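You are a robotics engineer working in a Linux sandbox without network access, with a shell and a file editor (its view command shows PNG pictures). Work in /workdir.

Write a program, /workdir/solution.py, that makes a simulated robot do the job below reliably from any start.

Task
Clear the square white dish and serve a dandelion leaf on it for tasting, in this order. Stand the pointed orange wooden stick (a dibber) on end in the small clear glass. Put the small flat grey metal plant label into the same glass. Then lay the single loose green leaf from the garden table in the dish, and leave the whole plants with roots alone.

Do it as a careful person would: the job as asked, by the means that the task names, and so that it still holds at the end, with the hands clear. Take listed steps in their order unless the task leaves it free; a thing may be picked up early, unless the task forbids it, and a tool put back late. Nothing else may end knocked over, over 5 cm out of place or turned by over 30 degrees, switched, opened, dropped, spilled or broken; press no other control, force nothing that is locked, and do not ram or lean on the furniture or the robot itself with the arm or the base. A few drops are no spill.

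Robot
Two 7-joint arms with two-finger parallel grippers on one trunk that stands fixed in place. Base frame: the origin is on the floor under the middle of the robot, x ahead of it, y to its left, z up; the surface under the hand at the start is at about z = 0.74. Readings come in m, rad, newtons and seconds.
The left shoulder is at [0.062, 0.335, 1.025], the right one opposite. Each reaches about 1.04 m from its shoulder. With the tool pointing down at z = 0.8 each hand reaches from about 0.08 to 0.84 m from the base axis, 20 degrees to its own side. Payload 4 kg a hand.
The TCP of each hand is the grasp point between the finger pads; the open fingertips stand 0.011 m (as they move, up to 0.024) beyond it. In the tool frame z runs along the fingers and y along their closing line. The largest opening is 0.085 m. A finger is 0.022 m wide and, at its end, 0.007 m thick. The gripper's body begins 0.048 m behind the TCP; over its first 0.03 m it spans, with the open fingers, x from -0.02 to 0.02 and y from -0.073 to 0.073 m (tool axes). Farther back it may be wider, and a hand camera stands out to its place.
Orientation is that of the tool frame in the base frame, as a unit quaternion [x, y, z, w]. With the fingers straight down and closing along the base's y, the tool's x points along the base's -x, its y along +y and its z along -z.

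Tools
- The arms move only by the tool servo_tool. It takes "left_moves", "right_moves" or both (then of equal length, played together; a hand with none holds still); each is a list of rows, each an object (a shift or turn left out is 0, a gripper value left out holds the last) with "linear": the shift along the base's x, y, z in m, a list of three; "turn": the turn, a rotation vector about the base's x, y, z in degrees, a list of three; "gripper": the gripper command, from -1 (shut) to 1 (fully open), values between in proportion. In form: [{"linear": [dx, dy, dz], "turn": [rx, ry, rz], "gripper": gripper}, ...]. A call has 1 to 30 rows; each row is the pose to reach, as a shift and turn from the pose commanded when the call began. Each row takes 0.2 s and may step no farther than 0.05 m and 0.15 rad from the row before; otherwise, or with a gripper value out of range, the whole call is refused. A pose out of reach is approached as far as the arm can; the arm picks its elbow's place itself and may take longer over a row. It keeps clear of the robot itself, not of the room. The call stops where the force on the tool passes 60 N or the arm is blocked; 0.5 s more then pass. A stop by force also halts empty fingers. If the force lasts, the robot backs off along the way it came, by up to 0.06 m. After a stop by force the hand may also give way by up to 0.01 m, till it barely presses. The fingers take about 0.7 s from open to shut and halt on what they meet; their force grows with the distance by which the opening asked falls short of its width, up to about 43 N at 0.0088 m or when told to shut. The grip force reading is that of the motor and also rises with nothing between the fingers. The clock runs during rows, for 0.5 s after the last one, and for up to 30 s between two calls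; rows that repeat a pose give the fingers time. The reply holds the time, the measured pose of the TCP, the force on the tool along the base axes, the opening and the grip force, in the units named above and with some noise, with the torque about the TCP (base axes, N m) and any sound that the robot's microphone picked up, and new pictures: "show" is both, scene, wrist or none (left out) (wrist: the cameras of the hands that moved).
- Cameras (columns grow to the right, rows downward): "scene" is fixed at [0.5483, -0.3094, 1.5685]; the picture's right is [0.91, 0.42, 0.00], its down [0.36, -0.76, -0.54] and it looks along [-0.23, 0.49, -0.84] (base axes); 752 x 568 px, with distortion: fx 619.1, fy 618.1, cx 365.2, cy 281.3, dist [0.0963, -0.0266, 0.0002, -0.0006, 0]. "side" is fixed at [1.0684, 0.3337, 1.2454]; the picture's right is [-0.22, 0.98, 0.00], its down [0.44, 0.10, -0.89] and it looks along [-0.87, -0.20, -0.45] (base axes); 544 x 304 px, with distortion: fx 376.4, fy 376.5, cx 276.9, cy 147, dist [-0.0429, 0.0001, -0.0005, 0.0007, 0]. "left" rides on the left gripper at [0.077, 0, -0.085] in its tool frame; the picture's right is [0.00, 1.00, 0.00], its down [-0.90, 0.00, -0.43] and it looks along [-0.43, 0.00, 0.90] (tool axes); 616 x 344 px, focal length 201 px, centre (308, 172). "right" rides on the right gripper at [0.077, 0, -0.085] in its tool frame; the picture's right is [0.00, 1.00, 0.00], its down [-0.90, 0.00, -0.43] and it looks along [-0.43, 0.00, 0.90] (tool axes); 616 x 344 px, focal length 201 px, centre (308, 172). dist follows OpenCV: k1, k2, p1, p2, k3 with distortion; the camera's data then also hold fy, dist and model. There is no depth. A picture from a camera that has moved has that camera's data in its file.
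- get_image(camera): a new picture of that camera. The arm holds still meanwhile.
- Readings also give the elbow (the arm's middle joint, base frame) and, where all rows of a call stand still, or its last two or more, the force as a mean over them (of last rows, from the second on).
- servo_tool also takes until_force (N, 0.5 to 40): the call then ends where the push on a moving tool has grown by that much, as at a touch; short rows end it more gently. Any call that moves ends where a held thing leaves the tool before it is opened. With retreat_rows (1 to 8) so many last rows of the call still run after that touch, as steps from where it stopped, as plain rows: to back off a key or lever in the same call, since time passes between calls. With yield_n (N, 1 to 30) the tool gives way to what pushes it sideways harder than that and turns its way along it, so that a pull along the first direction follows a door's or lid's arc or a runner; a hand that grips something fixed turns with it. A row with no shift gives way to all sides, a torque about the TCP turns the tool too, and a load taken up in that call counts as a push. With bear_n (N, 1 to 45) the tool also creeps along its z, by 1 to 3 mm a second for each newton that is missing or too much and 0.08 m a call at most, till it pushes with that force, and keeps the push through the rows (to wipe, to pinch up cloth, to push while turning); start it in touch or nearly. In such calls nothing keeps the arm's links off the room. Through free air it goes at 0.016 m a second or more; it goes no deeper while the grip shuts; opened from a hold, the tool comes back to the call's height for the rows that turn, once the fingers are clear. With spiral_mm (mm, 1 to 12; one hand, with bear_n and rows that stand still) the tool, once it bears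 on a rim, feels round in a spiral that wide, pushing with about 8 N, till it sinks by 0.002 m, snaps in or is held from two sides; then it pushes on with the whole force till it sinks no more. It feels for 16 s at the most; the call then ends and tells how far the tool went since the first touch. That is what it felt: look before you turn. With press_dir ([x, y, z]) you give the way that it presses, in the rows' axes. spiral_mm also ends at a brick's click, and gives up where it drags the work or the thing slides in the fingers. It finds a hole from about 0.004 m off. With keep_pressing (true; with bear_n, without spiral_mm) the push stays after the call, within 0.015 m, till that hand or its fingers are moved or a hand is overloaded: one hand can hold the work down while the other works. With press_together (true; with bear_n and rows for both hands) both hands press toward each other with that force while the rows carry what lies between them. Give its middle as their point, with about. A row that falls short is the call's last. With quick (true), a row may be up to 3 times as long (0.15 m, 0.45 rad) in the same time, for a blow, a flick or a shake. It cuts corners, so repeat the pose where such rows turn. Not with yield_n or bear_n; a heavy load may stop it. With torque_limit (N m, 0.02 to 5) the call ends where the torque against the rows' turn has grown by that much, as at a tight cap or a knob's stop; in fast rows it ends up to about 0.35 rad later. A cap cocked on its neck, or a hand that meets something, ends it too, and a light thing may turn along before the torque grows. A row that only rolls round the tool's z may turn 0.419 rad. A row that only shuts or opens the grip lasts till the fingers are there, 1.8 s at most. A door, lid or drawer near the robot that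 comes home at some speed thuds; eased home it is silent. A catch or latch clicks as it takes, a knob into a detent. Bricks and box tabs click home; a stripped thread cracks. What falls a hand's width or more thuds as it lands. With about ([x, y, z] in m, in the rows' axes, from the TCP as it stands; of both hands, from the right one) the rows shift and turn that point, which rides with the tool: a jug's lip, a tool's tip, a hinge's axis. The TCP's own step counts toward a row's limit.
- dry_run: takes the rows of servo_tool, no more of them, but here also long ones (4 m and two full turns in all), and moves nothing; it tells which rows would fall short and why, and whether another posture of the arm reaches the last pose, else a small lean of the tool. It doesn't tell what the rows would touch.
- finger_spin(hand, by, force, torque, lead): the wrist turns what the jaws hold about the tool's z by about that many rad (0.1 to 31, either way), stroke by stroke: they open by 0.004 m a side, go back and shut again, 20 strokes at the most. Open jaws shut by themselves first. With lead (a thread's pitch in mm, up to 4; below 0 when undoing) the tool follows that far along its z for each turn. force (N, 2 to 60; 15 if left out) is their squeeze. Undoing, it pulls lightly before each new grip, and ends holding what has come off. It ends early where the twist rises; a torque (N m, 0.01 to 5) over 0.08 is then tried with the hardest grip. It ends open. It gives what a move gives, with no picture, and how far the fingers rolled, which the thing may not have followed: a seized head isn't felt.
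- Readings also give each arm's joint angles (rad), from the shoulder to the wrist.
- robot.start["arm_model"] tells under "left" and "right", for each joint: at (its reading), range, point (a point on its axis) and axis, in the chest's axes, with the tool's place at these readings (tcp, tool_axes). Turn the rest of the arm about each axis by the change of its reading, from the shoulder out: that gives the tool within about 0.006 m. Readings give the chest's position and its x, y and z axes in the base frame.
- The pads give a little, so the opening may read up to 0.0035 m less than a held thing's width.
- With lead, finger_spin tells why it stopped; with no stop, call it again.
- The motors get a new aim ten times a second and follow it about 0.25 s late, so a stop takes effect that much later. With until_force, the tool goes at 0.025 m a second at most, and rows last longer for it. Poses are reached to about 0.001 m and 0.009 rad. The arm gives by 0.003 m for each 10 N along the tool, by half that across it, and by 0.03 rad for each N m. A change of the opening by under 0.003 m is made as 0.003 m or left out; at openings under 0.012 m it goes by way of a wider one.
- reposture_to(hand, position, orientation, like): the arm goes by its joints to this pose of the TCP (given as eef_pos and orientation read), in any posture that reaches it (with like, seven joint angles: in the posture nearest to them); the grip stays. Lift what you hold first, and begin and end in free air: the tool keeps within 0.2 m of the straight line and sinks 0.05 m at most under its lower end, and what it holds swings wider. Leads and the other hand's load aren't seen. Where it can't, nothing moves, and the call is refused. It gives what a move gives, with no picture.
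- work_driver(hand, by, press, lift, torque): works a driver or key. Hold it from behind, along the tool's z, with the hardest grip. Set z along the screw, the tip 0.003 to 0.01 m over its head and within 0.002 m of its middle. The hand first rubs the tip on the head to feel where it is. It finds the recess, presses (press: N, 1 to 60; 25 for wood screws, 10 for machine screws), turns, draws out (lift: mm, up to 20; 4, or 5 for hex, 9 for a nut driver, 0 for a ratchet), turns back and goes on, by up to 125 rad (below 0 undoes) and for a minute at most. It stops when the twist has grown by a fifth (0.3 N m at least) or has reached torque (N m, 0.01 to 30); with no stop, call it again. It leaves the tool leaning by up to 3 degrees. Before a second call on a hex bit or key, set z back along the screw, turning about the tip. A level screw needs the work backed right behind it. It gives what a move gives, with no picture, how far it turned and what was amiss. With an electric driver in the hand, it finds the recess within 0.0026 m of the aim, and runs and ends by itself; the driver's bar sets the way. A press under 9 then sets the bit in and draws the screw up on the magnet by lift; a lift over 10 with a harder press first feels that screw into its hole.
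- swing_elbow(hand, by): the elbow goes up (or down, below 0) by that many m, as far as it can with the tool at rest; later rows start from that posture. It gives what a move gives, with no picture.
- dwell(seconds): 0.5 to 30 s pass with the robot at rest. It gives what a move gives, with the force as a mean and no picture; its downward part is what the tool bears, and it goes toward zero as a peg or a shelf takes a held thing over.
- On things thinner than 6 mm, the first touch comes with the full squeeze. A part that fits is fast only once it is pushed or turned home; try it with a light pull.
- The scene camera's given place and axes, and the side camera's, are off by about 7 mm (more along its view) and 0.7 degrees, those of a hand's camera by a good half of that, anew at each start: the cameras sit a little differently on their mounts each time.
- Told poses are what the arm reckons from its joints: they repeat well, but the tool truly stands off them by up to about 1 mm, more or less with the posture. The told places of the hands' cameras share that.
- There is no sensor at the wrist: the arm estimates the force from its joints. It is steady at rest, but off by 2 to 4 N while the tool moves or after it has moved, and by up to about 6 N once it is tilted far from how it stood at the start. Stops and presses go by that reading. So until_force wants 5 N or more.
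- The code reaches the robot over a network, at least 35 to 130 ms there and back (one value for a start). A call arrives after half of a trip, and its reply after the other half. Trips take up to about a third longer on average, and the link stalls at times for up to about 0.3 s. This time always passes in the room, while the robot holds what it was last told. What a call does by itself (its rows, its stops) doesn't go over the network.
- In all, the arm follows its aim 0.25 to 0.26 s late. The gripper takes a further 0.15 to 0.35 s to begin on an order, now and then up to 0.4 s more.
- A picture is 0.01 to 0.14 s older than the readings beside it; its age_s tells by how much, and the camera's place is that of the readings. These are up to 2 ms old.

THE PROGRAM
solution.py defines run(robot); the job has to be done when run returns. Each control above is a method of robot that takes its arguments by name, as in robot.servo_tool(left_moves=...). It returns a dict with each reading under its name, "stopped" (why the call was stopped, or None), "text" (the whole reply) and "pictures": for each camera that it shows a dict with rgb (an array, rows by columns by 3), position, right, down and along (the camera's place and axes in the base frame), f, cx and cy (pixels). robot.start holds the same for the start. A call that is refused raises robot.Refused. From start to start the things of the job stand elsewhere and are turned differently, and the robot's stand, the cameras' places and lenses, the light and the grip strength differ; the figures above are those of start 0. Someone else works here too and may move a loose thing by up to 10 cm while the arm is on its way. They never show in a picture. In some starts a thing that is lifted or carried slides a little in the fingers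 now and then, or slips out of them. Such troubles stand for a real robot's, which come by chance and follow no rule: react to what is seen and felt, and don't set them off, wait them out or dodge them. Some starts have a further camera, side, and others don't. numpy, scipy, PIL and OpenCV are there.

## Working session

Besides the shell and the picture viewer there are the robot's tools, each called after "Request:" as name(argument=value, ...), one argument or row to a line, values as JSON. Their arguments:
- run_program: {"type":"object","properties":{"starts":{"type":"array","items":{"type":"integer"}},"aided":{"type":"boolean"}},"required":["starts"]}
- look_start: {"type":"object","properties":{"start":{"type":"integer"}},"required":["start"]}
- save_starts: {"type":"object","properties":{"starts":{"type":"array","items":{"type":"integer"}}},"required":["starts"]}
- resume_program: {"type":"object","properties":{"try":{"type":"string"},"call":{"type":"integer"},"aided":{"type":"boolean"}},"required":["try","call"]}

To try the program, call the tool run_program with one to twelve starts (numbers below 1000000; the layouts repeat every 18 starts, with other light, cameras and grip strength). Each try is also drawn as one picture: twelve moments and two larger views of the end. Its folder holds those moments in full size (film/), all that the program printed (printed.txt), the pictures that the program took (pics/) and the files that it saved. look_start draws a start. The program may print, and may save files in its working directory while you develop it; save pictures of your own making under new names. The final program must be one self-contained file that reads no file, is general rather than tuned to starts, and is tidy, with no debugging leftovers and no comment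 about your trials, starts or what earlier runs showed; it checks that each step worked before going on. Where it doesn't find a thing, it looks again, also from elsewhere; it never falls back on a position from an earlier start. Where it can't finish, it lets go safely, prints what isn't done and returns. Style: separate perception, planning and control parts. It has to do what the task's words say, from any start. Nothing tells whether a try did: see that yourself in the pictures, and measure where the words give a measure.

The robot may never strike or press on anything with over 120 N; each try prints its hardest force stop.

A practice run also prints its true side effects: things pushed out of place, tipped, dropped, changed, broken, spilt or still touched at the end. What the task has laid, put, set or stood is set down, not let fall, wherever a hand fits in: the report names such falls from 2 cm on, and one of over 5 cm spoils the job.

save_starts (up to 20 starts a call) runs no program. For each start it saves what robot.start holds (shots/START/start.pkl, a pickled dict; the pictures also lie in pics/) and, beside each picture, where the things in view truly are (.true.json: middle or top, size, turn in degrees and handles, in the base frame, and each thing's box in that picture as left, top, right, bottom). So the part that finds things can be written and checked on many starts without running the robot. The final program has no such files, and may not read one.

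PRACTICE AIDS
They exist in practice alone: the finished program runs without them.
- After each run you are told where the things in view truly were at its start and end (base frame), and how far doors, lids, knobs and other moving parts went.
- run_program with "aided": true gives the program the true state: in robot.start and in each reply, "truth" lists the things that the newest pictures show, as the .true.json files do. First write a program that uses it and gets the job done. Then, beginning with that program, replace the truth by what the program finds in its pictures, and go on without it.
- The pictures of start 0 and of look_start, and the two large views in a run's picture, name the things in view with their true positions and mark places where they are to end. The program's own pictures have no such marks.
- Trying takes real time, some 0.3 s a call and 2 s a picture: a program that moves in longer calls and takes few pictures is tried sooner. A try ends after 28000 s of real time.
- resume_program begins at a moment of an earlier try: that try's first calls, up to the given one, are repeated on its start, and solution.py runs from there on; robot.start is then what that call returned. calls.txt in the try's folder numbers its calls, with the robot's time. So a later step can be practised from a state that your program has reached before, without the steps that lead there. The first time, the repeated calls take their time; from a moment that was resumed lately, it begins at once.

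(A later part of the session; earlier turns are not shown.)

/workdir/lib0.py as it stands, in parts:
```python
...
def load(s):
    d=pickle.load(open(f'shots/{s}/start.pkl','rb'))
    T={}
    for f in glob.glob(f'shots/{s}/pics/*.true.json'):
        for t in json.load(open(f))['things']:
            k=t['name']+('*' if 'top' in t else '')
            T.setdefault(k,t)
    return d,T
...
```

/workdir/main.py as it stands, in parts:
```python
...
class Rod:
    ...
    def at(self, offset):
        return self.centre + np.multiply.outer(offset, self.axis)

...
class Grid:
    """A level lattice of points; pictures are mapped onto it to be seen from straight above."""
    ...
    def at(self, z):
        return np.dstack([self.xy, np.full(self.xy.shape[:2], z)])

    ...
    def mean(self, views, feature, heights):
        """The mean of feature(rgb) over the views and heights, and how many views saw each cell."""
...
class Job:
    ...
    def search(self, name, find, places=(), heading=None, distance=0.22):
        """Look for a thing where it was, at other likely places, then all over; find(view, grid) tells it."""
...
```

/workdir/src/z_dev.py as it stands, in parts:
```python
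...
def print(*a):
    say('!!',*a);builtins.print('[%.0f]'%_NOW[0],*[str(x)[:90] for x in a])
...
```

View /workdir/runs/062_start241/film.png

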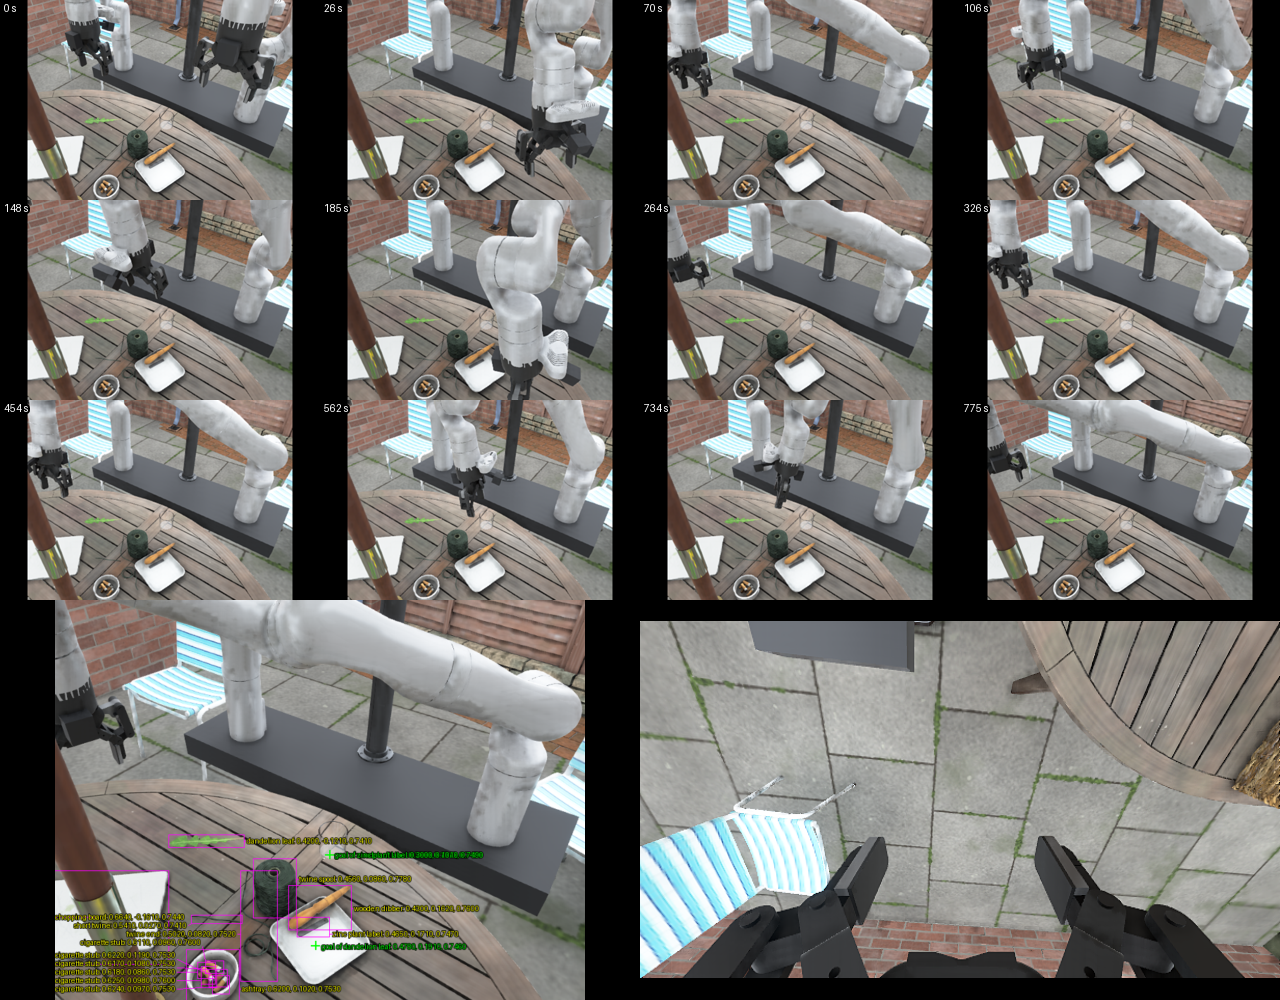

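```bash
cd /workdir; ls runs/062_start241 runs/062_start241/pics | head -30; ls runs/062_start241/pics | wc -l; head -30 runs/062_start241/calls.txt | cut -c1-160; sed -n 560,900p main.py
```

```text
runs/062_start241:
calls.txt
film
film.png
pics
printed.txt
solution.py

runs/062_start241/pics:
000_left.json
000_left.png
000_right.json
000_right.png
000_scene.json
000_scene.png
000_side.json
000_side.png
002_left.json
002_left.png
006_left.json
006_left.png
010_left.json
010_left.png
014_left.json
014_left.png
017_left.json
017_left.png
021_left.json
021_left.png
024_left.json
368
1 4.6 s servo_tool
2 5.5 s servo_tool
3 5.6 s dry_run
4 9.8 s servo_tool
5 10.6 s servo_tool
6 10.7 s dry_run
7 13.8 s servo_tool
8 14.6 s servo_tool
9 14.7 s dry_run
10 18.5 s servo_tool
11 19.4 s servo_tool
12 19.5 s dry_run
13 22.0 s servo_tool
14 22.8 s servo_tool
15 22.9 s dry_run
16 25.9 s servo_tool
17 26.7 s servo_tool
18 26.9 s dry_run
19 29.9 s servo_tool
20 30.7 s servo_tool
21 38.0 s dry_run
22 38.1 s dry_run
23 38.3 s dry_run
24 42.3 s servo_tool
25 43.1 s servo_tool
26 43.4 s dry_run
27 45.8 s servo_tool
28 46.6 s servo_tool
29 46.9 s dry_run
30 49.3 s servo_tool
def glass_candidates(views, grid, others, count, known=None):
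    """The likeliest places of the glass with their scores; at its known place a fainter rim will do."""
    score = ring_scores(views, grid)
    if known:
        score += 0.14 * known.covers(grid.xy, 0.008 - GLASS_RADIUS)
    for column in others:
        score[column.covers(grid.xy, 0.015)] = 0
    found = []
    for _ in range(count):
        cell = peak(score)
        found.append((at_height(grid.xy[cell], TABLE), float(score[cell])))
        score[np.linalg.norm(grid.xy - grid.xy[cell], axis=-1) < 0.04] = 0
    return found


# ---- Things to keep clear of ----

def find_column(views, grid, free, mask, radius, wall, height, levels, threshold):
    """A round thing in the free cells whose outer `wall` is in the mask at the given levels."""
    image, seen = grid.mean(views, mask, [TABLE + z for z in levels])
    image = image[tuple(ndimage.distance_transform_edt(seen < 0.5, return_distances=False, return_indices=True))]
    score = free * match_shape(grid, image, lambda a, b: np.abs(np.hypot(a, b) - radius + wall / 2) - wall / 2,
                               radius, border=0.02)[0]
    cell = peak(score)
    return Column(at_height(grid.xy[cell], TABLE), radius, height) if score[cell] > threshold else None


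def find_pole(views, grid, free):
    """The parasol's pole stands where its red-brown strip begins, seen from each camera outward."""
    votes, points = 0.0, grid.at(TABLE)
    for view in views:
        mask = is_pole(view.rgb) * view.open
        away = unit((points - view.position) * [1, 1, 0])
        shaft = np.minimum(view.sample(mask, points)[0], view.sample(mask, points + 0.03 * away)[0])
        before, seen = view.sample(mask, points - 0.035 * away)
        votes = votes + free * grid.blur(shaft * (1 - before) * seen, 0.008)
    return Column(points[peak(votes)], 0.024, 1.5) if votes.max() > 0.15 else None


def find_obstacles(views, top, dish):
    grid = Grid((0.60, 0.12), (0.42, 0.62), 0.003)
    free = top.covers(grid.xy) & (dish is None or dish.outside(grid.at(0.0)) > 0.02)
    spool = find_column(views, grid, free, is_twine, 0.036, 0.036, 0.079, (0.04, 0.06, 0.077), 0.2)
    bowl = find_column(views, grid, free, is_bowl, 0.140, 0.140, 0.112, (0.11,), 0.3)
    ashtray = find_column(views, grid, free, whiteness, 0.040, 0.006, 0.027, (0.026,), 0.2)
    return [column for column in (spool, bowl, ashtray, find_pole(views, grid, free)) if column]


def behind(view, points, column):
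    """Which of the points on the table the view shows through or behind the column."""
    rays = (view.position - points) / (view.position - points)[..., 2:]
    heights = np.linspace(0, min(column.height, 0.12), 5)
    return np.min([column.distance(points + height * rays) for height in heights], 0) < 0.002


# ---- The dibber ----

def dibber_outline(rod, view):
    stations = np.r_[0.002, 0.005, np.arange(0.01, 0.122, 0.004)] - DIBBER_LENGTH / 2
    middles = rod.at(stations)
    across = unit(np.cross(rod.axis, middles - view.position))
    radii = dibber_radius(stations)[:, None]
    points, normals = [middles + radii * across, middles - radii * across], [across, -across]
    for sign, radius in ((-1, 0.008), (1, 0.0035)):
        ball = rod.at(sign * (DIBBER_LENGTH / 2 - radius))
        side = unit(np.cross(rod.axis, ball - view.position))
        out = sign * unit(np.cross(ball - view.position, side))
        fan = np.radians(np.linspace(-35, 35, 6))[:, None]
        normals.append(np.cos(fan) * out + np.sin(fan) * side)
        points.append(ball + radius * normals[-1])
    return np.vstack(points), np.vstack(normals)


def fit_dibber(views, place, starts, scale):
    """Fit the dibber, which place(*parameters) puts somewhere; returns it and the contrast."""
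    best, contrast = fit_outline(views, orangeness, lambda p, view: dibber_outline(place(*p), view), starts,
                                 scale, gaps=(0.004, 0.002, 0.0015))
    return place(*best), contrast


def resting(x, y, yaw, dish, length, thickness, balance=0.0):
    """A long thing as it lies at that place: on the table, in the dish or across its rim."""
    stations, slopes = np.linspace(-0.48, 0.48, 65) * length, np.linspace(-0.6, 0.6, 241)
    ground = dish.surface(np.array([x, y, 0.0]) + np.outer(stations, direction(yaw))) + thickness(stations)
    heights = (ground - np.outer(slopes, stations)).max(1)
    lowest = np.argmin(heights + balance * slopes + 1e-4 * np.abs(slopes))
    return Rod(np.array([x, y, heights[lowest]]), unit(direction(yaw) + slopes[lowest] * UP))


def resting_dibber(x, y, yaw, dish):
    return resting(x, y, yaw, dish, DIBBER_LENGTH, dibber_radius, DIBBER_BALANCE)


def find_lying_dibber(views, grid, dish):
    place = functools.partial(resting_dibber, dish=dish)
    z = TABLE + 0.015
    image = grid.mean(views, is_orange, [z])[0]
    score, yaws = match_shape(grid, image, bar(DIBBER_LENGTH - 0.01, 0.014), 0.066, np.arange(0, 180, 7.5))
    score -= 3 * np.maximum(grid.blur(image, 0.03) - 0.22, 0)   # an orange thing far larger than the dibber
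    cell = peak(score)
    if score[cell] < 0.3:
        return None
    near = steepest(views, at_height(grid.xy[cell], z), 2)
    starts = [[*(grid.xy[cell] + shift * direction(yaws[cell])[:2]), yaws[cell] + flip]
              for flip in (0, 180) for shift in (-0.012, 0.0, 0.012)]   # across the rim it may tip either way
    rod, contrast = max((fit_dibber(near, place, [start], [0.004, 0.004, 4]) for start in starts),
                        key=lambda fit: fit[1])
    return rod if contrast > 0.3 else None


def leaning_starts(foot_radius, rim_radius, rise):
    """Feet and slopes of the ways in which a long thing can lean in the glass."""
    feet = [np.zeros(2)] + [foot_radius * direction(yaw)[:2] for yaw in range(0, 360, 45)]
    return [[*foot, *((rim_radius * direction(yaw)[:2] - foot) / rise)] for foot in feet for yaw in range(0, 360, 15)]


def find_standing_dibber(views, glass):
    def place(x, y, lean_x, lean_y):
        axis = unit([lean_x, lean_y, 1.0])
        return Rod(glass.centre + [x, y, GLASS_FLOOR + 0.008] + (DIBBER_LENGTH / 2 - 0.008) * axis, axis)

    rod, contrast = fit_dibber(views, place, leaning_starts(0.011, 0.019, 0.041), [0.004, 0.004, 0.08, 0.08])
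    return rod if contrast > 0.25 and flat_distance(rod.at(-0.055), glass.centre) < GLASS_RADIUS else None


# ---- The label ----

def label_outline(rod, across):
    sides = rod.at(np.linspace(-0.025, 0.025, 14))
    width = np.outer(np.linspace(-0.002, 0.002, 4), across)
    points = [sides + across * LABEL_WIDTH / 2, sides - across * LABEL_WIDTH / 2,
              rod.at(LABEL_LENGTH / 2) + width, rod.at(-LABEL_LENGTH / 2) + width]
    normals = np.repeat([across, -across, rod.axis, -rod.axis], [14, 14, 4, 4], 0)
    return np.vstack(points), normals


def resting_label(x, y, yaw, dish):
    return resting(x, y, yaw, dish, LABEL_LENGTH, lambda stations: 0.001)


def find_lying_label(view, grid, top, dish, others):
    """A grey strip; its outline is then fitted by its own shade, which tells it from its shadow."""
    def outline(p, _):
        return label_outline(resting_label(*p, dish), direction(p[2] + 90))

    z = TABLE + 0.008
    free = top.covers(grid.xy, -0.005) & ~np.any([behind(view, grid.at(TABLE), column) for column in others], 0)
    image = grid.mean([view], label_likeness, [z])[0] * free
    score, yaws = match_shape(grid, image, bar(LABEL_LENGTH - 0.004, LABEL_WIDTH - 0.002), 0.03,
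                              np.arange(0, 180, 7.5), border=0.007)
    cell = peak(score)
    if score[cell] < 0.15:
        return None
    rough = Rod(at_height(grid.xy[cell], z), direction(yaws[cell]))
    shade = likeness_to(np.median(view.sample(view.rgb, rough.at(np.linspace(-0.02, 0.02, 21))[None])[0][0], 0))
    best, contrast = max((fit_outline([view], lambda rgb: shade(rgb) * np.sqrt(label_likeness(rgb)), outline,
                                      [[*rough.at(shift)[:2], yaws[cell]]], [0.003, 0.003, 5], gaps=(0.003, 0.0018))
                          for shift in (-0.008, 0.0, 0.008)), key=lambda fit: fit[1])
    return resting_label(*best, dish) if contrast > 0.48 and flat_distance(best, rough.centre) < 0.02 else None


def news(view, earlier, point):
    """The view with all painted out that an earlier one from about the same place shows too, near the point."""
    corners = point + 0.05 * np.array([direction(yaw) for yaw in (0, 90, 180, 270)])
    warp = cv2.getPerspectiveTransform(*(v.project(corners).astype(np.float32) for v in (earlier, view)))
    old = cv2.warpPerspective(earlier.rgb, warp, view.open.shape[::-1])
    change = np.abs(cv2.GaussianBlur(np.log((view.rgb + 20) / (old + 20)), (0, 0), 1.0)).max(-1)
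    painted = copy.copy(view)
    painted.rgb = np.where(change[..., None] > 0.09, view.rgb, WOOD.astype(np.float32))
    return painted


def label_in_glass(views, earlier, glass):
    """How clearly the views agree on a label that leans in the glass and is not in the earlier views."""
    def outline(p, view):
        axis = unit([p[2], p[3], 1.0])
        rod = Rod(glass.centre + [p[0], p[1], GLASS_FLOOR] + LABEL_LENGTH / 2 * axis, axis)
        return label_outline(rod, 0.8 * unit(np.cross(axis, rod.centre - view.position)))

    views = [news(*pair, glass.centre + 0.02 * UP) for pair in zip(views, earlier)]
    return fit_outline(views, label_likeness, outline, leaning_starts(0.014, 0.023, 0.049),
                       [0.003, 0.003, 0.06, 0.06], gaps=(0.003,))[1]


# ---- The leaf ----

def leaf_shape(points, z):
    """The leaf that the points show, straightened out along its stem; None if the shape is no leaf."""
    axis, across = np.linalg.svd(points - points.mean(0), full_matrices=False)[2]
    along = (points - points.mean(0)) @ axis
    along = -along if along.max() > -along.min() else along   # the blade is broadest toward its tip
    if not 0.07 < np.ptp(along) < 0.15 or np.ptp(points @ across) > 0.06:
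        return None
    station = max(along.max() - LEAF_LENGTH / 2 - LEAF_GRIP, along.min() + 0.004)
    grip = points[np.abs(along - station) <= np.abs(along - station).min() + 0.004].mean(0)
    ahead = points[(along > station) & (along < station + 0.06)].mean(0)
    axis = unit(at_height(ahead - grip, 0.0))
    return Rod(at_height(grip, z) + LEAF_GRIP * axis, axis)


def find_leaf(views, grid):
    """The green shape that is as large as one leaf and lies by itself; a whole plant is far larger."""
    z = TABLE + 0.002
    image, seen = grid.mean(views, is_leaf, [z])
    green = cv2.morphologyEx((image > 0.4).astype(np.uint8), cv2.MORPH_OPEN, np.ones((2, 2), np.uint8)) > 0
    groups, count = ndimage.label(ndimage.distance_transform_edt(~green) * grid.cell < 0.012)
    unknown = seen < 0.5
    unknown[[0, -1], :] = unknown[:, [0, -1]] = True
    shapes = [grid.xy[green & (groups == index)] for index in range(1, count + 1) if not unknown[groups == index].any()]
    leaves = (leaf_shape(points, z) for points in sorted(shapes, key=len, reverse=True)
              if 0.0004 < len(points) * grid.cell ** 2 < 0.0032)
    return next(filter(None, leaves), None)


def leaf_in_dish(view, dish):
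    grid = Grid(dish.centre[:2], 0.11, 0.0015)
    green = grid.at(0.0)[grid.mean([view], is_leaf, [dish.centre[2] + 0.010])[0] > 0.4]
    return len(green) * grid.cell ** 2 > 0.0003 and (dish.outside(green) < 0).mean() > 0.93

# ======================================================================================
# Planning
# ======================================================================================

HUB = np.array([0.42, 0.15, 0.0])   # the middle of the area that the hand works in
LEFT_SHOULDER, WRIST_LENGTH = np.array([0.062, 0.335, 1.025]), 0.31
DIBBER_OPENING, LABEL_OPENING, LEAF_OPENING = 0.026, 0.020, 0.030
LABEL_SPAN = 0.065      # the opening that takes in the label's length
LABEL_RELEASE = 0.015   # the opening that lets go of it inside the glass


@functools.lru_cache(maxsize=None)
def hand_points(width, fingers_only=False):
    """Points on the hand's surface in the tool frame, densest on the fingers."""
    points = []
    for box in gripper_boxes(width) + WRIST_BOXES:
        finger = box[2][1] > 0
        if finger or not fingers_only:
            pitch = 0.005 if finger else 0.015
            axes = [np.linspace(low, high, math.ceil((high - low) / pitch) + 1) for low, high in box]
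            lattice = np.stack(np.meshgrid(*axes, indexing="ij"), -1)
            skin = np.ones(lattice.shape[:3], bool)
            skin[1:-1, 1:-1, 1:-1] = False
            points.append(lattice[skin])
    return np.vstack(points)


def rod_points(rod, length):
    return rod.at(np.linspace(-0.5, 0.5, 21) * length)


@dataclass
class World:
    """What is known of the table top."""
    obstacles: list
    top: Column = None
    dish: Dish = None
    glass: Column = None
    standing: Rod = None   # the dibber, once it is in the glass
    failed_pinches: tuple = ()

    def room(self, points):
        """The least distance of the points from the things that stand on the table."""
        gaps = [column.distance(points).min() for column in self.obstacles]
        if self.glass:
            gaps.append(self.glass.distance(points, hollow=True).min())
        if self.standing:
            along = np.clip((points - self.standing.centre) @ self.standing.axis, -0.058, 0.058)
            gaps.append((np.linalg.norm(points - self.standing.at(along), axis=-1) - dibber_radius(along)).min())
        return min(gaps, default=1.0)

    def headroom(self, points):
        """The least height of the points above dish and table."""
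        return (points[..., 2] - (self.dish.surface(points) if self.dish else TABLE)).min()

    def hand_room(self, poses, width):
        return min(self.room(pose.to_base(hand_points(width))) for pose in poses)


@dataclass
class Grasp:
    hover: Pose   # from here the hand goes straight in
    pose: Pose
    thing: Rod


def awkwardness(pose):
    """A cost for headings near the ends of the wrist's range, and for an elbow that is all but folded."""
    extension = np.linalg.norm(pose.backed(WRIST_LENGTH).pos - LEFT_SHOULDER)
    return max(abs(pose.heading() - 180) - 120, 0) / 60 + max(0.275 - extension, 0) / 0.03


def ranked(options):
    """The plans of (merit, plan) pairs, best first."""
    return [plan for _, plan in sorted(options, key=lambda option: -option[0])]


def routes(world, start, heading, goal, body):
    """Clear paths for the body (points in the tool frame): up, across and down, the simplest and lowest first.

    A tool that leans toward something tall is set upright before it turns.
    """
    def clear(path, margin):
        swept = np.vstack([pose.to_base(body) for pose in interpolate(path, heading, 0.02, 10)])
        return world.room(swept) > margin and swept[:, 2].min() > TABLE + 0.035

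    for upright, detour, lift in itertools.product((0, 1), (0, 1), (0.0, 0.02, 0.04, 0.06, 0.09, 0.12, 0.16)):
        z = max(start.pos[2], goal.pos[2]) + lift
        raised = Pose(at_height(start.pos, z), start.rot)
        ready = Pose(raised.pos, tool(heading)) if upright else raised
        across = [Pose(at_height(HUB, z), tool(180))] * detour + [Pose(at_height(goal.pos, z), goal.rot)]
        if clear([ready] + across, 0.018):
            if not upright:
                yield [raised] + across + [goal]
            elif clear([raised, ready], min(world.room(raised.to_base(body)) - 0.002, 0.018)):
                yield [raised, ready] + across + [goal]


def viewpoints(world, point, heading, distance, slant, body):
    """Poses from which the camera sees the point, from about `heading` and `slant` off the vertical."""
    for further, swing in itertools.product((0, 0.04, 0.09), (0, -30, 30, -60, 60, -100, 100, 180)):
        for tilt in (slant - 15, slant + 3):
            lens = point - (distance + further) * direction(heading + swing, slant - 90)
            pose = placing(tool(heading + swing, tilt), LENS, lens)
            if awkwardness(pose) < 0.6 and world.room(pose.to_base(body)) > 0.025:
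                yield pose


def dibber_holds(world, dibber, offsets=tuple(np.linspace(-0.06, 0.06, 11)), tilts=(0, -20, 20, 35)):
    """Grasps along the dibber, as deep as the ground allows; any of them is good enough to move it."""
    options = []
    fingers = np.vstack([hand_points(DIBBER_OPENING, True), hand_points(0.015, True)])
    for offset, tilt, roll in itertools.product(offsets, tilts, range(-24, 25, 8)):
        rot = turn(dibber.axis, roll) @ tool(yaw_of(dibber.axis), tilt + elevation_of(dibber.axis))
        pose = placing(rot, [0, 0, FINGER_TIP - 0.008], dibber.at(offset))
        lacking = max(0.0005 - world.headroom(pose.to_base(fingers)), 0.0)
        pose = pose.shifted(lacking * UP)
        held = dibber.into(pose)
        bite = FINGER_TIP - held.at(-held.centre[0] / held.axis[0])[2]
        room = world.hand_room([pose, pose.backed(0.03), pose.shifted(0.04 * UP)], DIBBER_OPENING)
        if bite > 0.0033 and room > 0.002:
            cost = (0.3 * abs(offset - np.mean(offsets)) + 4e-4 * abs(tilt - tilts[0]) + 1e-4 * abs(roll)
```

```bash
cd /workdir; python - <<'E'
from PIL import Image
import glob
fs=sorted(glob.glob('runs/062_start241/pics/*_left.png'))[1:9]
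print(fs)
W,H=Image.open(fs[0]).size
im=Image.new('RGB',(W*2,H*4))
for i,f in enumerate(fs): im.paste(Image.open(f),((i%2)*W,(i//2)*H))
im.save('v241.png')
E
cat runs/062_start241/pics/002_left.json; sed -n 1060,1420p main.py
```

```text
['runs/062_start241/pics/002_left.png', 'runs/062_start241/pics/006_left.png', 'runs/062_start241/pics/010_left.png', 'runs/062_start241/pics/014_left.png', 'runs/062_start241/pics/017_left.png', 'runs/062_start241/pics/021_left.png', 'runs/062_start241/pics/024_left.png', 'runs/062_start241/pics/030_left.png']
{"position": [0.362, 0.3209, 1.187], "right": [-0.0004, 1.0, -0.0003], "down": [0.9033, 0.0005, 0.4291], "along": [0.4291, -0.0001, -0.9033], "f": 200.7, "cx": 308.0, "cy": 172.0, "age_s": 0.043}    for swing, rise, back, share in itertools.product(range(-90, 91, 15), (70, 77, 84), (0.010, 0.014), (0.5, 1)):
        heading = lean + swing
        rot = turn_onto(tool(heading, 25) @ held.axis, direction(heading, rise)) @ tool(heading, 25)
        foot = floor - back * direction(lean + share * swing)
        way = direction(heading + 180, 84)
        landing = world.room(placing(rot, held.at(-LABEL_LENGTH / 2), foot).to_base(edges))
        for height in np.arange(0.003, 0.032, 0.003):
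            pose = placing(rot, held.at(-LABEL_LENGTH / 2), foot + height * UP)
            tight = world.room(np.vstack([pose.shifted(lift * way).to_base(near) for lift in (0, 0.02, 0.04)]))
            if tight > 0.002:
                poses = [pose.shifted(0.06 * way), pose]
                wide = World(world.obstacles).hand_room(poses, LABEL_RELEASE)
                if wide > 0.008 and world.hand_room(poses, LABEL_RELEASE) > 0.002:
                    merit = (3 * min(tight, 0.005) + 2 * min(landing, 0.003) + 0.3 * min(wide, 0.02) - 0.6 * height
                             - 2e-5 * abs(pose.heading() - present) - 0.005 * awkwardness(pose))
                    options.append((merit, poses))
                if tight > 0.005:
                    break
    return ranked(options)


def leaf_grasps(world, leaf):
    """Pinches of the stem from above, with the camera over the blade, and not where one has just failed."""
    options = []
    for offset, swing in itertools.product((0.0, -0.014, 0.012, 0.025, 0.045), (0, -15, 15, -30, 30, -50, 50)):
        grip = leaf.at(offset - LEAF_GRIP)
        pose = placing(tool(yaw_of(-leaf.axis) + swing), [0, 0, FINGER_TIP], grip)
        pose = pose.backed(-world.headroom(pose.to_base(hand_points(LEAF_OPENING, True))))
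        room = world.hand_room([pose, pose.shifted(0.04 * UP)], LEAF_OPENING)
        uneven = pose.pos[2] - FINGER_TIP - world.dish.surface(grip)
        if room > 0.003 and uneven < 0.002:
            failures = sum(flat_distance(grip, place) < 0.015 for place in world.failed_pinches)
            options.append((min(room, 0.012) - 0.25 * abs(offset) - 2e-4 * abs(swing) - 0.03 * failures,
                            Grasp(pose.shifted(0.115 * UP), pose, leaf)))
    return ranked(options)


def leaf_lays(world, held, present):
    """Poses that bring the leaf down along a diagonal of the dish, leaning back to lift the drooping blade."""
    options = []
    for corner, tilt, ahead in itertools.product(range(4), (-22, -12, 0), (0.001, 0.009)):
        yaw = world.dish.yaw + 45 + 90 * corner
        grip = world.dish.centre + (DISH_FLOOR + 0.011) * UP + (min(held.centre[0], LEAF_GRIP) - ahead) * direction(yaw)
        pose = placing(tool(yaw, tilt), [0, 0, FINGER_TIP], grip)
        room = world.hand_room([pose, pose.shifted(0.04 * UP)], 0.02)
        if room > 0.004:
            cost = 3e-4 * (tilt + 22) + 0.3 * ahead + 3e-5 * abs(pose.heading() - present) + 0.01 * awkwardness(pose)
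            options.append((min(room, 0.02) - cost, [pose.shifted(0.07 * UP), pose]))
    return ranked(options)

# ======================================================================================
# Control
# ======================================================================================

FIRM_HOLD = 9.5   # newtons


class Hand:
    """One arm: moves it along poses and keeps its newest readings."""

    def __init__(self, robot, side):
        self.robot, self.side = robot, side
        self.read(robot.start)

    def read(self, reply):
        self.reply = reply
        self.pose = Pose(np.array(reply[self.side + "_eef_pos"], float),
                         Rotation.from_quat(reply[self.side + "_orientation"]).as_matrix())
        self.width = reply[self.side + "_width"]
        self.squeeze = reply[self.side + "_grip_force"]
        self.joints = reply[self.side + "_joint angles"]
        self.heading = self.pose.heading(near=180 - math.degrees(self.joints[6]))

    def contorted(self):
        """With its shoulder wound back or its forearm rolled over, the arm reaches few poses."""
        return abs(self.joints[0]) > 1.5 or abs(self.joints[4]) > 1.6

    def rows(self, poses):
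        return [{"linear": (p.pos - self.pose.pos).tolist(),
                 "turn": Rotation.from_matrix(p.rot @ self.pose.rot.T).as_rotvec(degrees=True).tolist()}
                for p in poses]

    def servo(self, rows, **options):
        self.read(self.robot.servo_tool(**{self.side + "_moves": rows}, **options))
        return self.reply["stopped"]

    def reaches(self, path):
        rows = self.rows(interpolate([self.pose] + path, self.heading, 0.5, 45))
        return "fall short" not in self.robot.dry_run(**{self.side + "_moves": rows})["text"]

    def move(self, path, step=0.04, turn_step=7.5, width=None, **options):
        """Follow the path; returns why the hand was stopped, or None."""
        poses = interpolate([self.pose] + path, self.heading, step, turn_step)
        poses.append(poses[-1])
        for first in range(0, len(poses), 22):
            stretch = poses[first:first + 22]
            rows = self.rows(stretch)
            if width is not None:
                rows[0]["gripper"] = 2 * width / FULL_OPENING - 1
            stopped = self.servo(rows, **options)
            if stopped or not self.pose.near(stretch[-1], 0.012, 6):
                return stopped or "the arm fell short"
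        return None

    def grip(self, width, rows=4):
        return self.servo([{"gripper": min(2 * width / FULL_OPENING - 1, 1.0)}] * rows)

    def clamp(self, widths=(0.0,)):
        """Close to the first width that gives a firm hold; fingers that stall early are eased and shut again."""
        for width in widths:
            self.grip(width)
            if self.squeeze > FIRM_HOLD or self.width < width + 0.0003:
                return
        self.grip(self.width + 0.004)
        self.grip(widths[-1])

    def press(self, depth):
        self.servo([{"linear": [0.0, 0.0, -depth]}] * 2)

    def picture(self):
        self.servo([{}], show="wrist")
        return self.reply["pictures"][self.side]

    def reposture(self, pose, joints):
        self.read(self.robot.reposture_to(hand=self.side, position=pose.pos.tolist(), like=joints,
                                          orientation=Rotation.from_matrix(pose.rot).as_quat().tolist()))

    def swing_aside(self, shoulder, goal):
        """Swing the arm about its shoulder, which leaves the wrist as it is."""
        sweep = yaw_of(goal - shoulder) - yaw_of(self.pose.pos - shoulder)
        start = self.pose
        poses = [Pose(start.pos + t * (goal - start.pos), turn(UP, t * sweep) @ start.rot)
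                 for t in np.linspace(0, 1, 21)[1:]]
        self.servo(self.rows(poses))



# ======================================================================================
# The job
# ======================================================================================

RIGHT_SHOULDER, RIGHT_REST = np.array([0.062, -0.335, 1.025]), np.array([0.27, -0.58, 1.08])
EASY_POSTURE = [0.4, 0.1, 0.0, 1.7, 0.0, 1.3, -0.3]   # joint angles in radians
SURVEY = [(75, -10, (0.45, -0.17, 1.06)), (130, -15, (0.42, 0.00, 1.02)), (180, 15, (0.55, 0.12, 1.09)),
          (180, -8, (0.43, 0.25, 1.05)), (230, -20, (0.53, 0.42, 1.07)), (285, -10, (0.52, 0.28, 1.03))]
SWEEP = [(x, y) for x, ys in ((0.38, (-0.25, -0.05, 0.15, 0.35)), (0.56, (0.4, 0.2, 0.0, -0.2))) for y in ys]
PINCH_PRESS = 0.005
ATTEMPTS = 12


class Setback(Exception):
    """A step did not work out; the job looks again and goes on from what it sees."""


@dataclass
class Load:
    """What the hand carries."""
    points: np.ndarray   # in the tool frame
    source: Pose         # where it was taken
    least_width: float   # the fingers are empty when they read less


class Job:
    def __init__(self, robot):
        self.robot = robot
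        self.hand = Hand(robot, "left")
        self.calibration = Calibration(np.zeros(3), np.zeros(3), np.ones(3))
        self.world = World([])
        self.load = None
        self.last_view = None
        self.seen = {}   # where each thing was last seen
        self.lean = 180.0           # the way in which the dibber is stood to lean
        self.glass_views = []       # of the glass with the dibber alone in it
        self.label_lifted = False   # since it was last seen lying
        self.label_gone = False     # it left the fingers on the way to the glass and has not been seen lying since
        self.leaf_laid = False

    # ---- Getting about ----

    def body(self, width=None):
        points = hand_points(round(max(width or 0, self.hand.width), 3))
        return np.vstack([points, self.load.points]) if self.load else points

    def carry_out(self, path, **options):
        stopped = self.hand.move(path, **options)
        if stopped:
            raise Setback("a move was cut short: " + stopped)

    def feel(self, path, step=0.003, beyond=0.0):
        """Go slowly along the path, and so far beyond it downward; True if the hand touched something.

        The force reading is rough, so a touch short of the path's end counts only if it comes twice.
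        """
        hand, goal, earlier = self.hand, path[-1], None
        path = path[:-1] + [goal.shifted(-beyond * UP)]
        for _ in range(5):
            stopped = hand.move(path, step=step, until_force=5)
            if not stopped:
                return False
            if "force" not in stopped:
                raise Setback("a move was cut short: " + stopped)
            if hand.pose.pos[2] < goal.pos[2] + 0.002 or earlier and hand.pose.near(earlier, 0.0015, 5):
                break
            earlier, path = hand.pose, path[-1:]
        return True

    def travel(self, goal, width=None, then=()):
        """Take a clear route to the pose, if the arm can also go on through `then`; tells whether it did."""
        hand = self.hand
        for path in itertools.islice(routes(self.world, hand.pose, hand.heading, goal, self.body(width)), 0, 4, 3):
            if hand.reaches(path + list(then)):
                self.carry_out(path, width=width)
                return True
        return False

    def approach(self, plans, what, width=None):
        """Travel to the first pose of the best plan whose poses are all in reach."""
        plans = list(itertools.islice(plans, 25))
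        for poses in plans:
            if self.travel(poses[0], width, poses[1:]):
                return poses
        if plans and self.unwind():
            return self.approach(plans, what, width)
        raise Setback("there is no clear way to " + what)

    def within_reach(self, grasps):
        return any(self.hand.reaches([grasp.hover, grasp.pose]) for grasp in grasps[:12])

    def rise(self):
        hand = self.hand
        hand.move([Pose(at_height(hand.pose.pos, max(hand.pose.pos[2], TABLE + 0.25)), hand.pose.rot)])

    def unwind(self):
        """Bring a contorted arm back to an easy posture; tells whether that was needed and worked."""
        hand = self.hand
        if not hand.contorted():
            return False
        hub = at_height(HUB, TABLE + 0.3)
        if hand.pose.pos[2] < TABLE + 0.24 and not self.travel(Pose(hub, hand.pose.rot)):
            self.rise()
        hand.reposture(Pose(hub, tool(180)), EASY_POSTURE)
        return not hand.contorted()

    def set_fingers_down(self, pose, press=0.001):
        """Lower the fingers to the ground; the arm gives, so each millimetre of press adds a few newtons."""
        self.carry_out([pose.shifted(0.02 * UP)], step=0.02)
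        self.feel([pose.shifted(0.005 * UP)])
        if self.hand.pose.pos[2] > pose.pos[2] + 0.007:
            raise Setback("the fingers meet something above the ground")
        self.feel([pose], 0.001, beyond=0.005)
        self.hand.press(press)

    def take_up(self, points, least_width):
        self.load = Load(points, self.hand.pose, least_width)
        self.check_load()

    def check_load(self):
        if self.hand.width < self.load.least_width:
            raise Setback("the fingers are empty")

    def release(self, width):
        self.load = None
        self.hand.grip(width)

    def let_go(self):
        """Put back what the hand may still hold, and rise clear."""
        hand, load = self.hand, self.load
        if load and hand.width > load.least_width:
            with contextlib.suppress(Setback):
                if not hand.pose.near(load.source, 0.03, 5):
                    self.travel(load.source.shifted(0.03 * UP))
                self.feel([Pose(at_height(hand.pose.pos, load.source.pos[2]), hand.pose.rot)])
        self.release(hand.width + 0.008)
        hand.move([hand.pose.shifted(0.04 * UP)], step=0.015)

    # ---- Looking ----

    def view(self):
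        picture = self.hand.picture()
        self.last_view = View(picture, self.hand.pose, self.hand.width, self.calibration)
        return self.last_view

    def look_at(self, point, heading=None, distance=0.21, slant=5.0):
        heading = self.hand.heading if heading is None else heading
        width = None if self.load else FULL_OPENING
        if self.load:
            point = point + 0.06 * direction(heading + 90)   # to see past it
        else:
            self.unwind()
        self.approach(([pose] for pose in viewpoints(self.world, point, heading, distance, slant, self.body(width))),
                      "a viewpoint", width)
        return self.view()

    def search(self, name, find, places=(), heading=None, distance=0.22):
        """Look for a thing where it was, at other likely places, then all over; find(view, grid) tells it."""
        last = self.seen.get(name)
        likely = ([last.centre] if last else []) + list(places)
        for index, place in enumerate(likely + SWEEP):
            point = at_height(place, TABLE)
            try:
                view = self.look_at(point, heading, distance if index < len(likely) else 0.28)
                found = find(view, Grid(point[:2], 0.2, 0.0015))
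                if found and flat_distance(found.centre, point) > 0.05:
                    view = self.look_at(at_height(found.centre, TABLE), heading, distance)
                    found = find(view, Grid(found.centre[:2], 0.14, 0.0015))
            except Setback:
                found = None
            if self.load:
                self.check_load()
            if found:
                self.seen[name] = found
                return found
        raise Setback(f"the {name} is nowhere to be seen")

    def close_in(self, name, find, plan, width):
        """Hover over a thing and look again, until the hand is at the start of a grasp that plan() still gives."""
        grasps = plan(self.world, self.seen[name])
        for _ in range(4):
            self.approach(([grasp.hover, grasp.pose] for grasp in grasps), "the " + name, width)
            found = find(self.view(), Grid(self.seen[name].centre[:2], 0.2, 0.0015))
            if not found:
                break
            self.seen[name] = found
            grasps = plan(self.world, found)
            for grasp in grasps:
                if grasp.hover.near(self.hand.pose, 0.008, 6) and self.hand.reaches([grasp.pose]):
                    return grasp
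        raise Setback(f"the {name} is no longer where it was")

    def survey(self):
        """Look over the table, calibrate the camera on it, and find the things."""
        hand, world = self.hand, self.world
        views = [self.view()]
        self.unwind()
        for heading, tilt, lens in SURVEY if hand.heading < 180 else SURVEY[::-1]:
            if self.travel(placing(tool(heading, tilt), LENS, lens), FULL_OPENING):
                views.append(self.view())
        self.calibration = calibrate(views, self.calibration)
        world.top = find_table(views)
        world.dish = self.seen["dish"] = find_dish(views, WORK_AREA)
        world.obstacles = find_obstacles(views, world.top, world.dish)
        if not world.dish:
            self.locate_dish()
        self.seen["dibber"] = find_lying_dibber(views, WORK_AREA, world.dish)
        self.seen["leaf"] = find_leaf(views, WORK_AREA)
        places = glass_candidates(views, Grid((0.5, 0.15), (0.3, 0.45), 0.0015), world.obstacles, 3)
        self.locate_glass([centre for centre, _ in places], 180)

    # ---- Dish and glass ----

    def locate_dish(self):
        self.world.dish = self.search("dish", lambda view, grid: find_dish([view], grid, self.world.dish))
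        return self.world.dish

    def track_dish(self, view):
        """Note where the dish is, if the view shows it from well above."""
        dish = find_dish([view], Grid(self.world.dish.centre[:2], 0.2, 0.002), self.world.dish)
        if not dish or elevation_of(view.position - dish.centre) < 52:
            return None
        self.world.dish = self.seen["dish"] = dish
        return dish
```

View /workdir/v241.png

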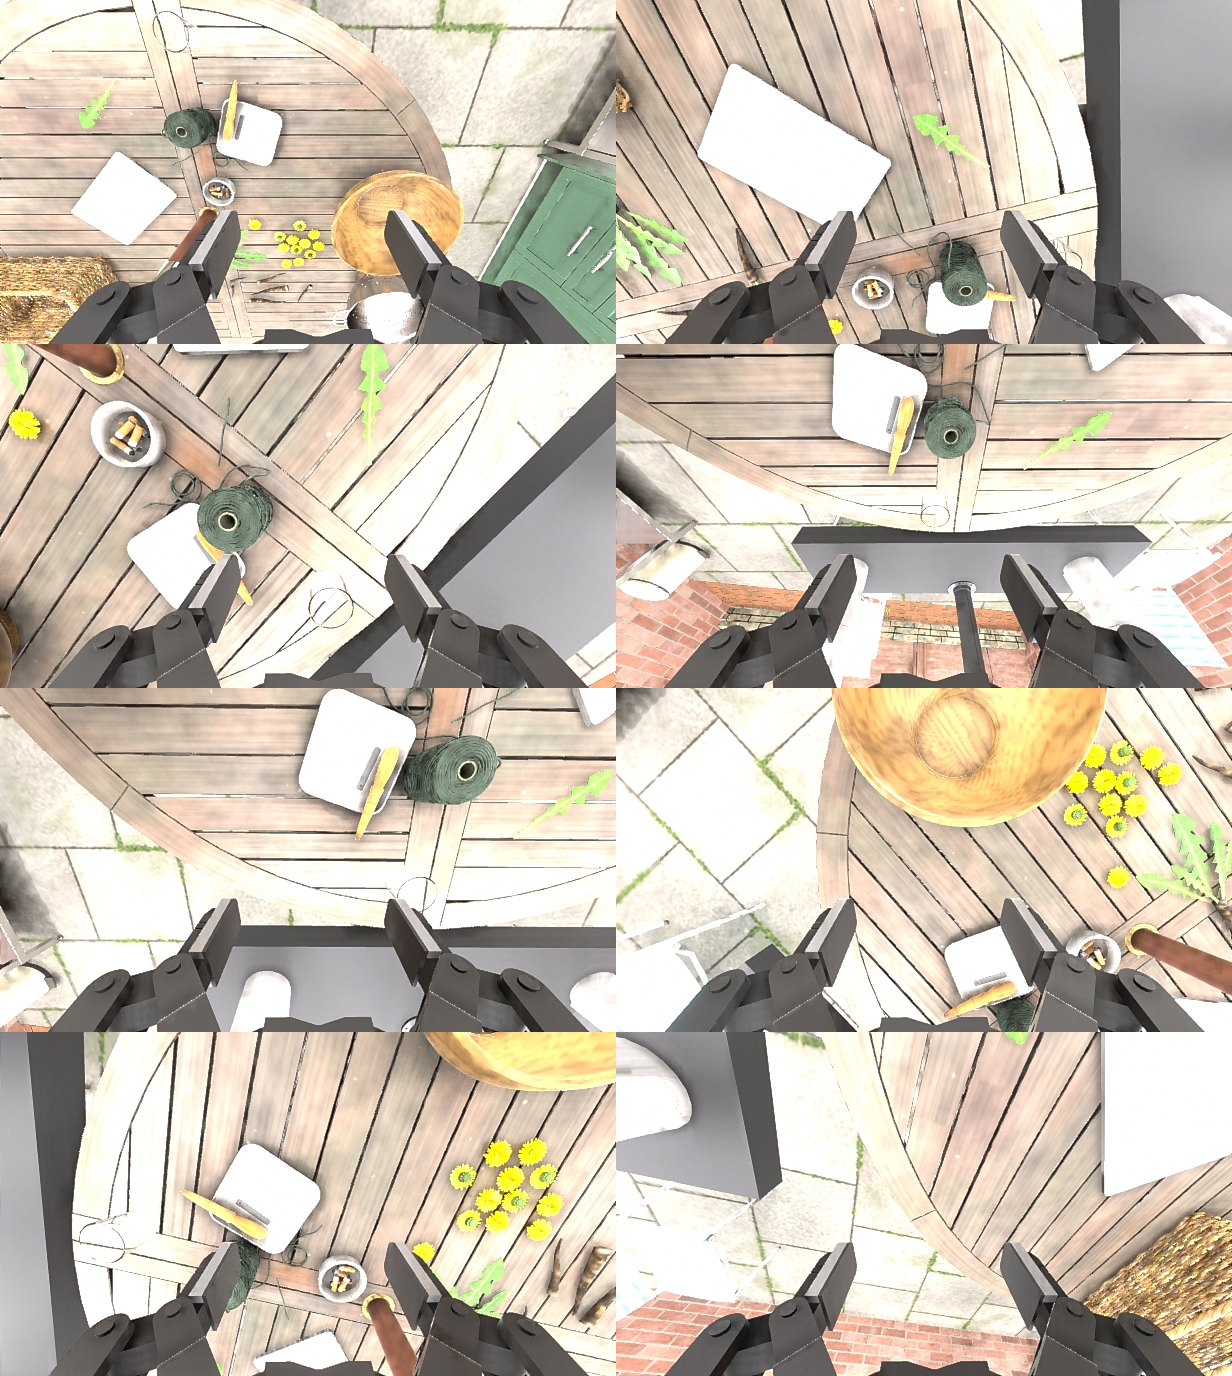

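```bash
cd /workdir; ls shots | wc -l; ls shots | sort -n | tr '\n' ' '; ls *.py | tr '\n' ' '; cat src/z_dev.py; cat > ex1.py <<'E'
import glob, json, re, numpy as np, cv2
from PIL import Image
import main as M
def stats(png):
    j=json.load(open(png[:-4]+'.json'))
    rgb=np.array(Image.open(png).convert('RGB')).astype(np.float32)
    A=np.array([j['right'],j['down'],j['along']]); P=np.array(j['position'])
    pts=M.Grid((0.62,0.15),(0.2,0.3),0.004).at(0.74).reshape(-1,3)
    l=(pts-P)@A.T; px=(l[:,:2]/l[:,2:]*j['f']+[j['cx'],j['cy']]).astype(int)
    ok=(l[:,2]>0)&(px[:,0]>0)&(px[:,0]<rgb.shape[1])&(px[:,1]>0)&(px[:,1]<rgb.shape[0]*0.58)
    v=rgb[px[ok,1],px[ok,0]]
    return (np.median(v,0) if len(v)>100 else None), len(v)
res={}
for f in glob.glob('shots/*/pics/*left.png')+glob.glob('runs/*/pics/000_left.png'):
    s=int(re.search(r'(?:shots/|start)(\d+)',f).group(1))
    if s in res: continue
    m,n=stats(f)
    if m is not None: res[s]=m
o=sorted(res,key=lambda s:res[s].mean())
print(len(o))
for s in o[:8]+o[-22:]: print(s,res[s])
print(np.percentile([res[s].mean() for s in o],[0,5,25,50,75,95,100]))
E
python ex1.py
```

```text
18
0 1 2 3 4 5 6 7 8 9 10 11 12 13 14 15 16 17 chk.py dl.py e1.py ed.py exp1.py exp10.py exp11.py exp2.py exp3.py exp4.py exp5.py exp6.py exp7.py exp8.py exp9.py expc.py explib.py gl.py grid.py gs.py hv.py lg.py lib0.py lm.py main.py mont.py rp.py solution.py summ.py t1.py t10.py t11.py t12.py t13.py t14.py t15.py t16.py t17.py t18.py t19.py t2.py t20.py t21.py t22.py t23.py t24.py t25.py t26.py t27.py t28.py t29.py t3.py t30.py t4.py t5.py t6.py t7.py t8.py t9.py xl1.py xl2.py xm1.py xp1.py xp2.py xp3.py xp4.py xq1.py xq2.py xq3.py xq4.py xq5.py xq6.py xq7.py xq8.py xq9.py xr1.py xs.py xs1.py xs2.py xs3.py zoom.py 

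# ---------------- development harness ----------------
import pickle, builtins, time as _time, traceback
_D=[0];_LOG=[];_T={};_OUT=[];_NOW=[0.0,0]
def say(*a):
    _OUT.append('[%5.1f c%d] '%tuple(_NOW)+' '.join(map(str,a)))
def print(*a):
    say('!!',*a);builtins.print('[%.0f]'%_NOW[0],*[str(x)[:90] for x in a])
def _f(v,k=1000,n=1): return '('+','.join(('%.'+str(n)+'f')%(x*k) for x in v)+')'
class _Spy:
    def __init__(s,robot): s._r=robot;s.start=robot.start;s._note('start',{},robot.start)
    def _note(s,name,k,r):
        _LOG.append((name,k,r))
        if name!='start':_NOW[1]+=1
        _NOW[0]=r.get('time',_NOW[0])
        if r.get('pictures'):
            _T.clear()
            for t in r.get('truth') or []:
                if 'top' not in t:_T[t['name']]=t
        if name=='servo_tool' and 'left_moves' in k and ('until_force' in k or r['stopped'] or 'linear' not in k['left_moves'][0] and 'show' not in k):
            say('   servo',_f(r['left_eef_pos']),'w',r['left_width'],'gf',r['left_grip_force'],'F',r['left_contact_force'],(r['stopped'] or '')[:70])
        if name=='dry_run' and 'short' in r['text']: say('   dry',r['text'][:100])
    def __getattr__(s,name):
        if name=='Refused':return s._r.Refused
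        def call(**k):
            r=getattr(s._r,name)(**k);s._note(name,k,r);return r
        return call
def _rod(r): return r and _f(r.centre)+' yaw %.1f el %.1f'%(yaw_of(r.axis),elevation_of(r.axis))
def _tr(n):
    t=_T.get(n)
    return '| T '+_f(t['centre'],n=0)+' %s %s %s'%(t.get('yaw',''),t.get('tilt',''),t.get('top_z','')) if t else ''
def _dev(n,v,h,s):
    t=_T.get(n)
    if not t:return ''
    ax=h.out_of(v.pose).axis
    a=max((sg*direction(t['yaw'],e*t['tilt']) for sg in(1,-1) for e in(1,-1)),key=lambda a:a@ax)
    T=Rod(np.array(t['centre']),a).into(v.pose);e=T.at(s)-h.at(s)
    return 'true end %s mid %s ang %.0f'%(_f(e),_f(T.centre-h.centre),math.degrees(math.acos(min(1,a@ax))))+(' SLID' if np.linalg.norm(e)>0.005 else '')
def _watch(name,show):
    f=globals()[name]
    def g(*a,**k):
        t=_time.process_time();_C[0]*=_D[0]>0;_D[0]+=1
        try:r=f(*a,**k)
        finally:_D[0]-=1
        if not _D[0]:say(name,'%.1fs'%(_time.process_time()-t),show(r,*a))
        return r
    globals()[name]=g
_fo=fit_outline;_C=[0]
def fit_outline(*a,**k):
    r=_fo(*a,**k);_C[0]=max(_C[0],round(float(r[1]),2));return r
DN,LN,FN,GN,SN='wooden dibber','zinc plant label','dandelion leaf','small glass','square dish'
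_watch('find_lying_dibber',lambda r,*a:f'{_rod(r)} c{_C[0]} {_tr(DN)}')
_watch('find_standing_dibber',lambda r,*a:f'{_rod(r)} c{_C[0]} {_tr(DN)}')
_watch('find_lying_label',lambda r,*a:f'{_rod(r)} c{_C[0]} {_tr(LN)}')
_watch('find_leaf',lambda r,*a:f'{_rod(r)} {_tr(FN)}')
_watch('find_dish',lambda r,*a:f'{r and _f(r.centre)} {r and round(r.yaw%90,1)} c{_C[0]} {_tr(SN)}')
_watch('find_obstacles',lambda r,*a:[_f(c.centre[:2],n=0) for c in r])
_watch('glass_candidates',lambda r,*a:f'{[(_f(c[:2]),round(s,2)) for c,s in r]} {_tr(GN)}')
for _n in ('label_in_glass','leaf_in_dish'): _watch(_n,lambda r,*a:f'{round(float(r),2)} {_tr(LN)}')
_watch('calibrate',lambda r,*a:f'{_f(r.shift)} {_f(r.twist,57.3,2)}')
for _n in ('dibber_grasps','dibber_stands','label_drags','label_grasps','label_holds','label_pinches','label_perches','label_drops','leaf_grasps','leaf_lays'):
    _watch(_n,lambda r,*a:len(r))
def _pose(p): return _f(p.pos)+' h%.0f z%s'%(p.heading(),_f(p.rot[:,2],1,2))
_ff=Job.approach
def _ff2(s,plans,what,width=None):
    a=_ff(s,plans,what,width);p=a[min(2 if len(a)==4 else 1,len(a)-1)]
    say('chose',what,_pose(p),'room %.1f'%(1000*s.world.hand_room([p],round(width or s.hand.width,3))));return a
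Job.approach=_ff2
def _inhand(s,tag):
    if s.load and len(s.load.points)==21 and s.robot.start.get('truth'):
        P=s.load.points;h=Rod(P[10],unit(P[20]-P[0]));L=np.linalg.norm(P[20]-P[0])
        say('inhand',tag,'dibber' if L>0.1 else 'label',_dev(DN if L>0.1 else LN,s.view() if tag=='rel' else s.last_view,h,-L/2))
_hg=Job.hover_over_glass
def _hg2(s,*a):
    r=_hg(s,*a);_inhand(s,'hover');return r
Job.hover_over_glass=_hg2
_rl=Job.release
def _rl2(s,w):
    _inhand(s,'rel');_rl(s,w)
Job.release=_rl2
_run=run
def run(robot):
    try: _run(_Spy(robot))
    except Exception:
        say(traceback.format_exc());raise
    finally:
        open('out.txt','w').write('\n'.join(_OUT)+'\n');pickle.dump(_LOG,open('log.pkl','wb'))
110
218 [100.  86.  68.]
112 [100.  91.  77.]
12 [97. 92. 82.]
202 [107.  93.  78.]
30 [102.  97.  87.]
15 [106.  98.  91.]
227 [108.  99.  88.]
236 [107.  98.  92.]
45 [148. 130. 109.]
210 [143. 130. 114.]
244 [141. 132. 116.]
233 [152. 130. 107.]
230 [146. 132. 114.]
205 [151. 133. 114.]
41 [158. 130. 111.]
28 [146. 135. 119.]
39 [150. 132. 119.]
124 [149. 136. 117.]
204 [155. 136. 114.]
119 [150. 135. 122.]
235 [150. 137. 126.]
211 [162. 137. 116.]
234 [157. 140. 121.]
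1 [155. 140. 124.]
237 [151. 140. 130.]
123 [161. 142. 120.]
113 [159. 143. 129.]
221 [169. 149. 130.]
201 [159. 150. 141.]
241 [223. 204. 185.]
[ 84.66666412  98.33333588 106.16666603 115.5        127.25000191
 140.03333282 204.        ]
```

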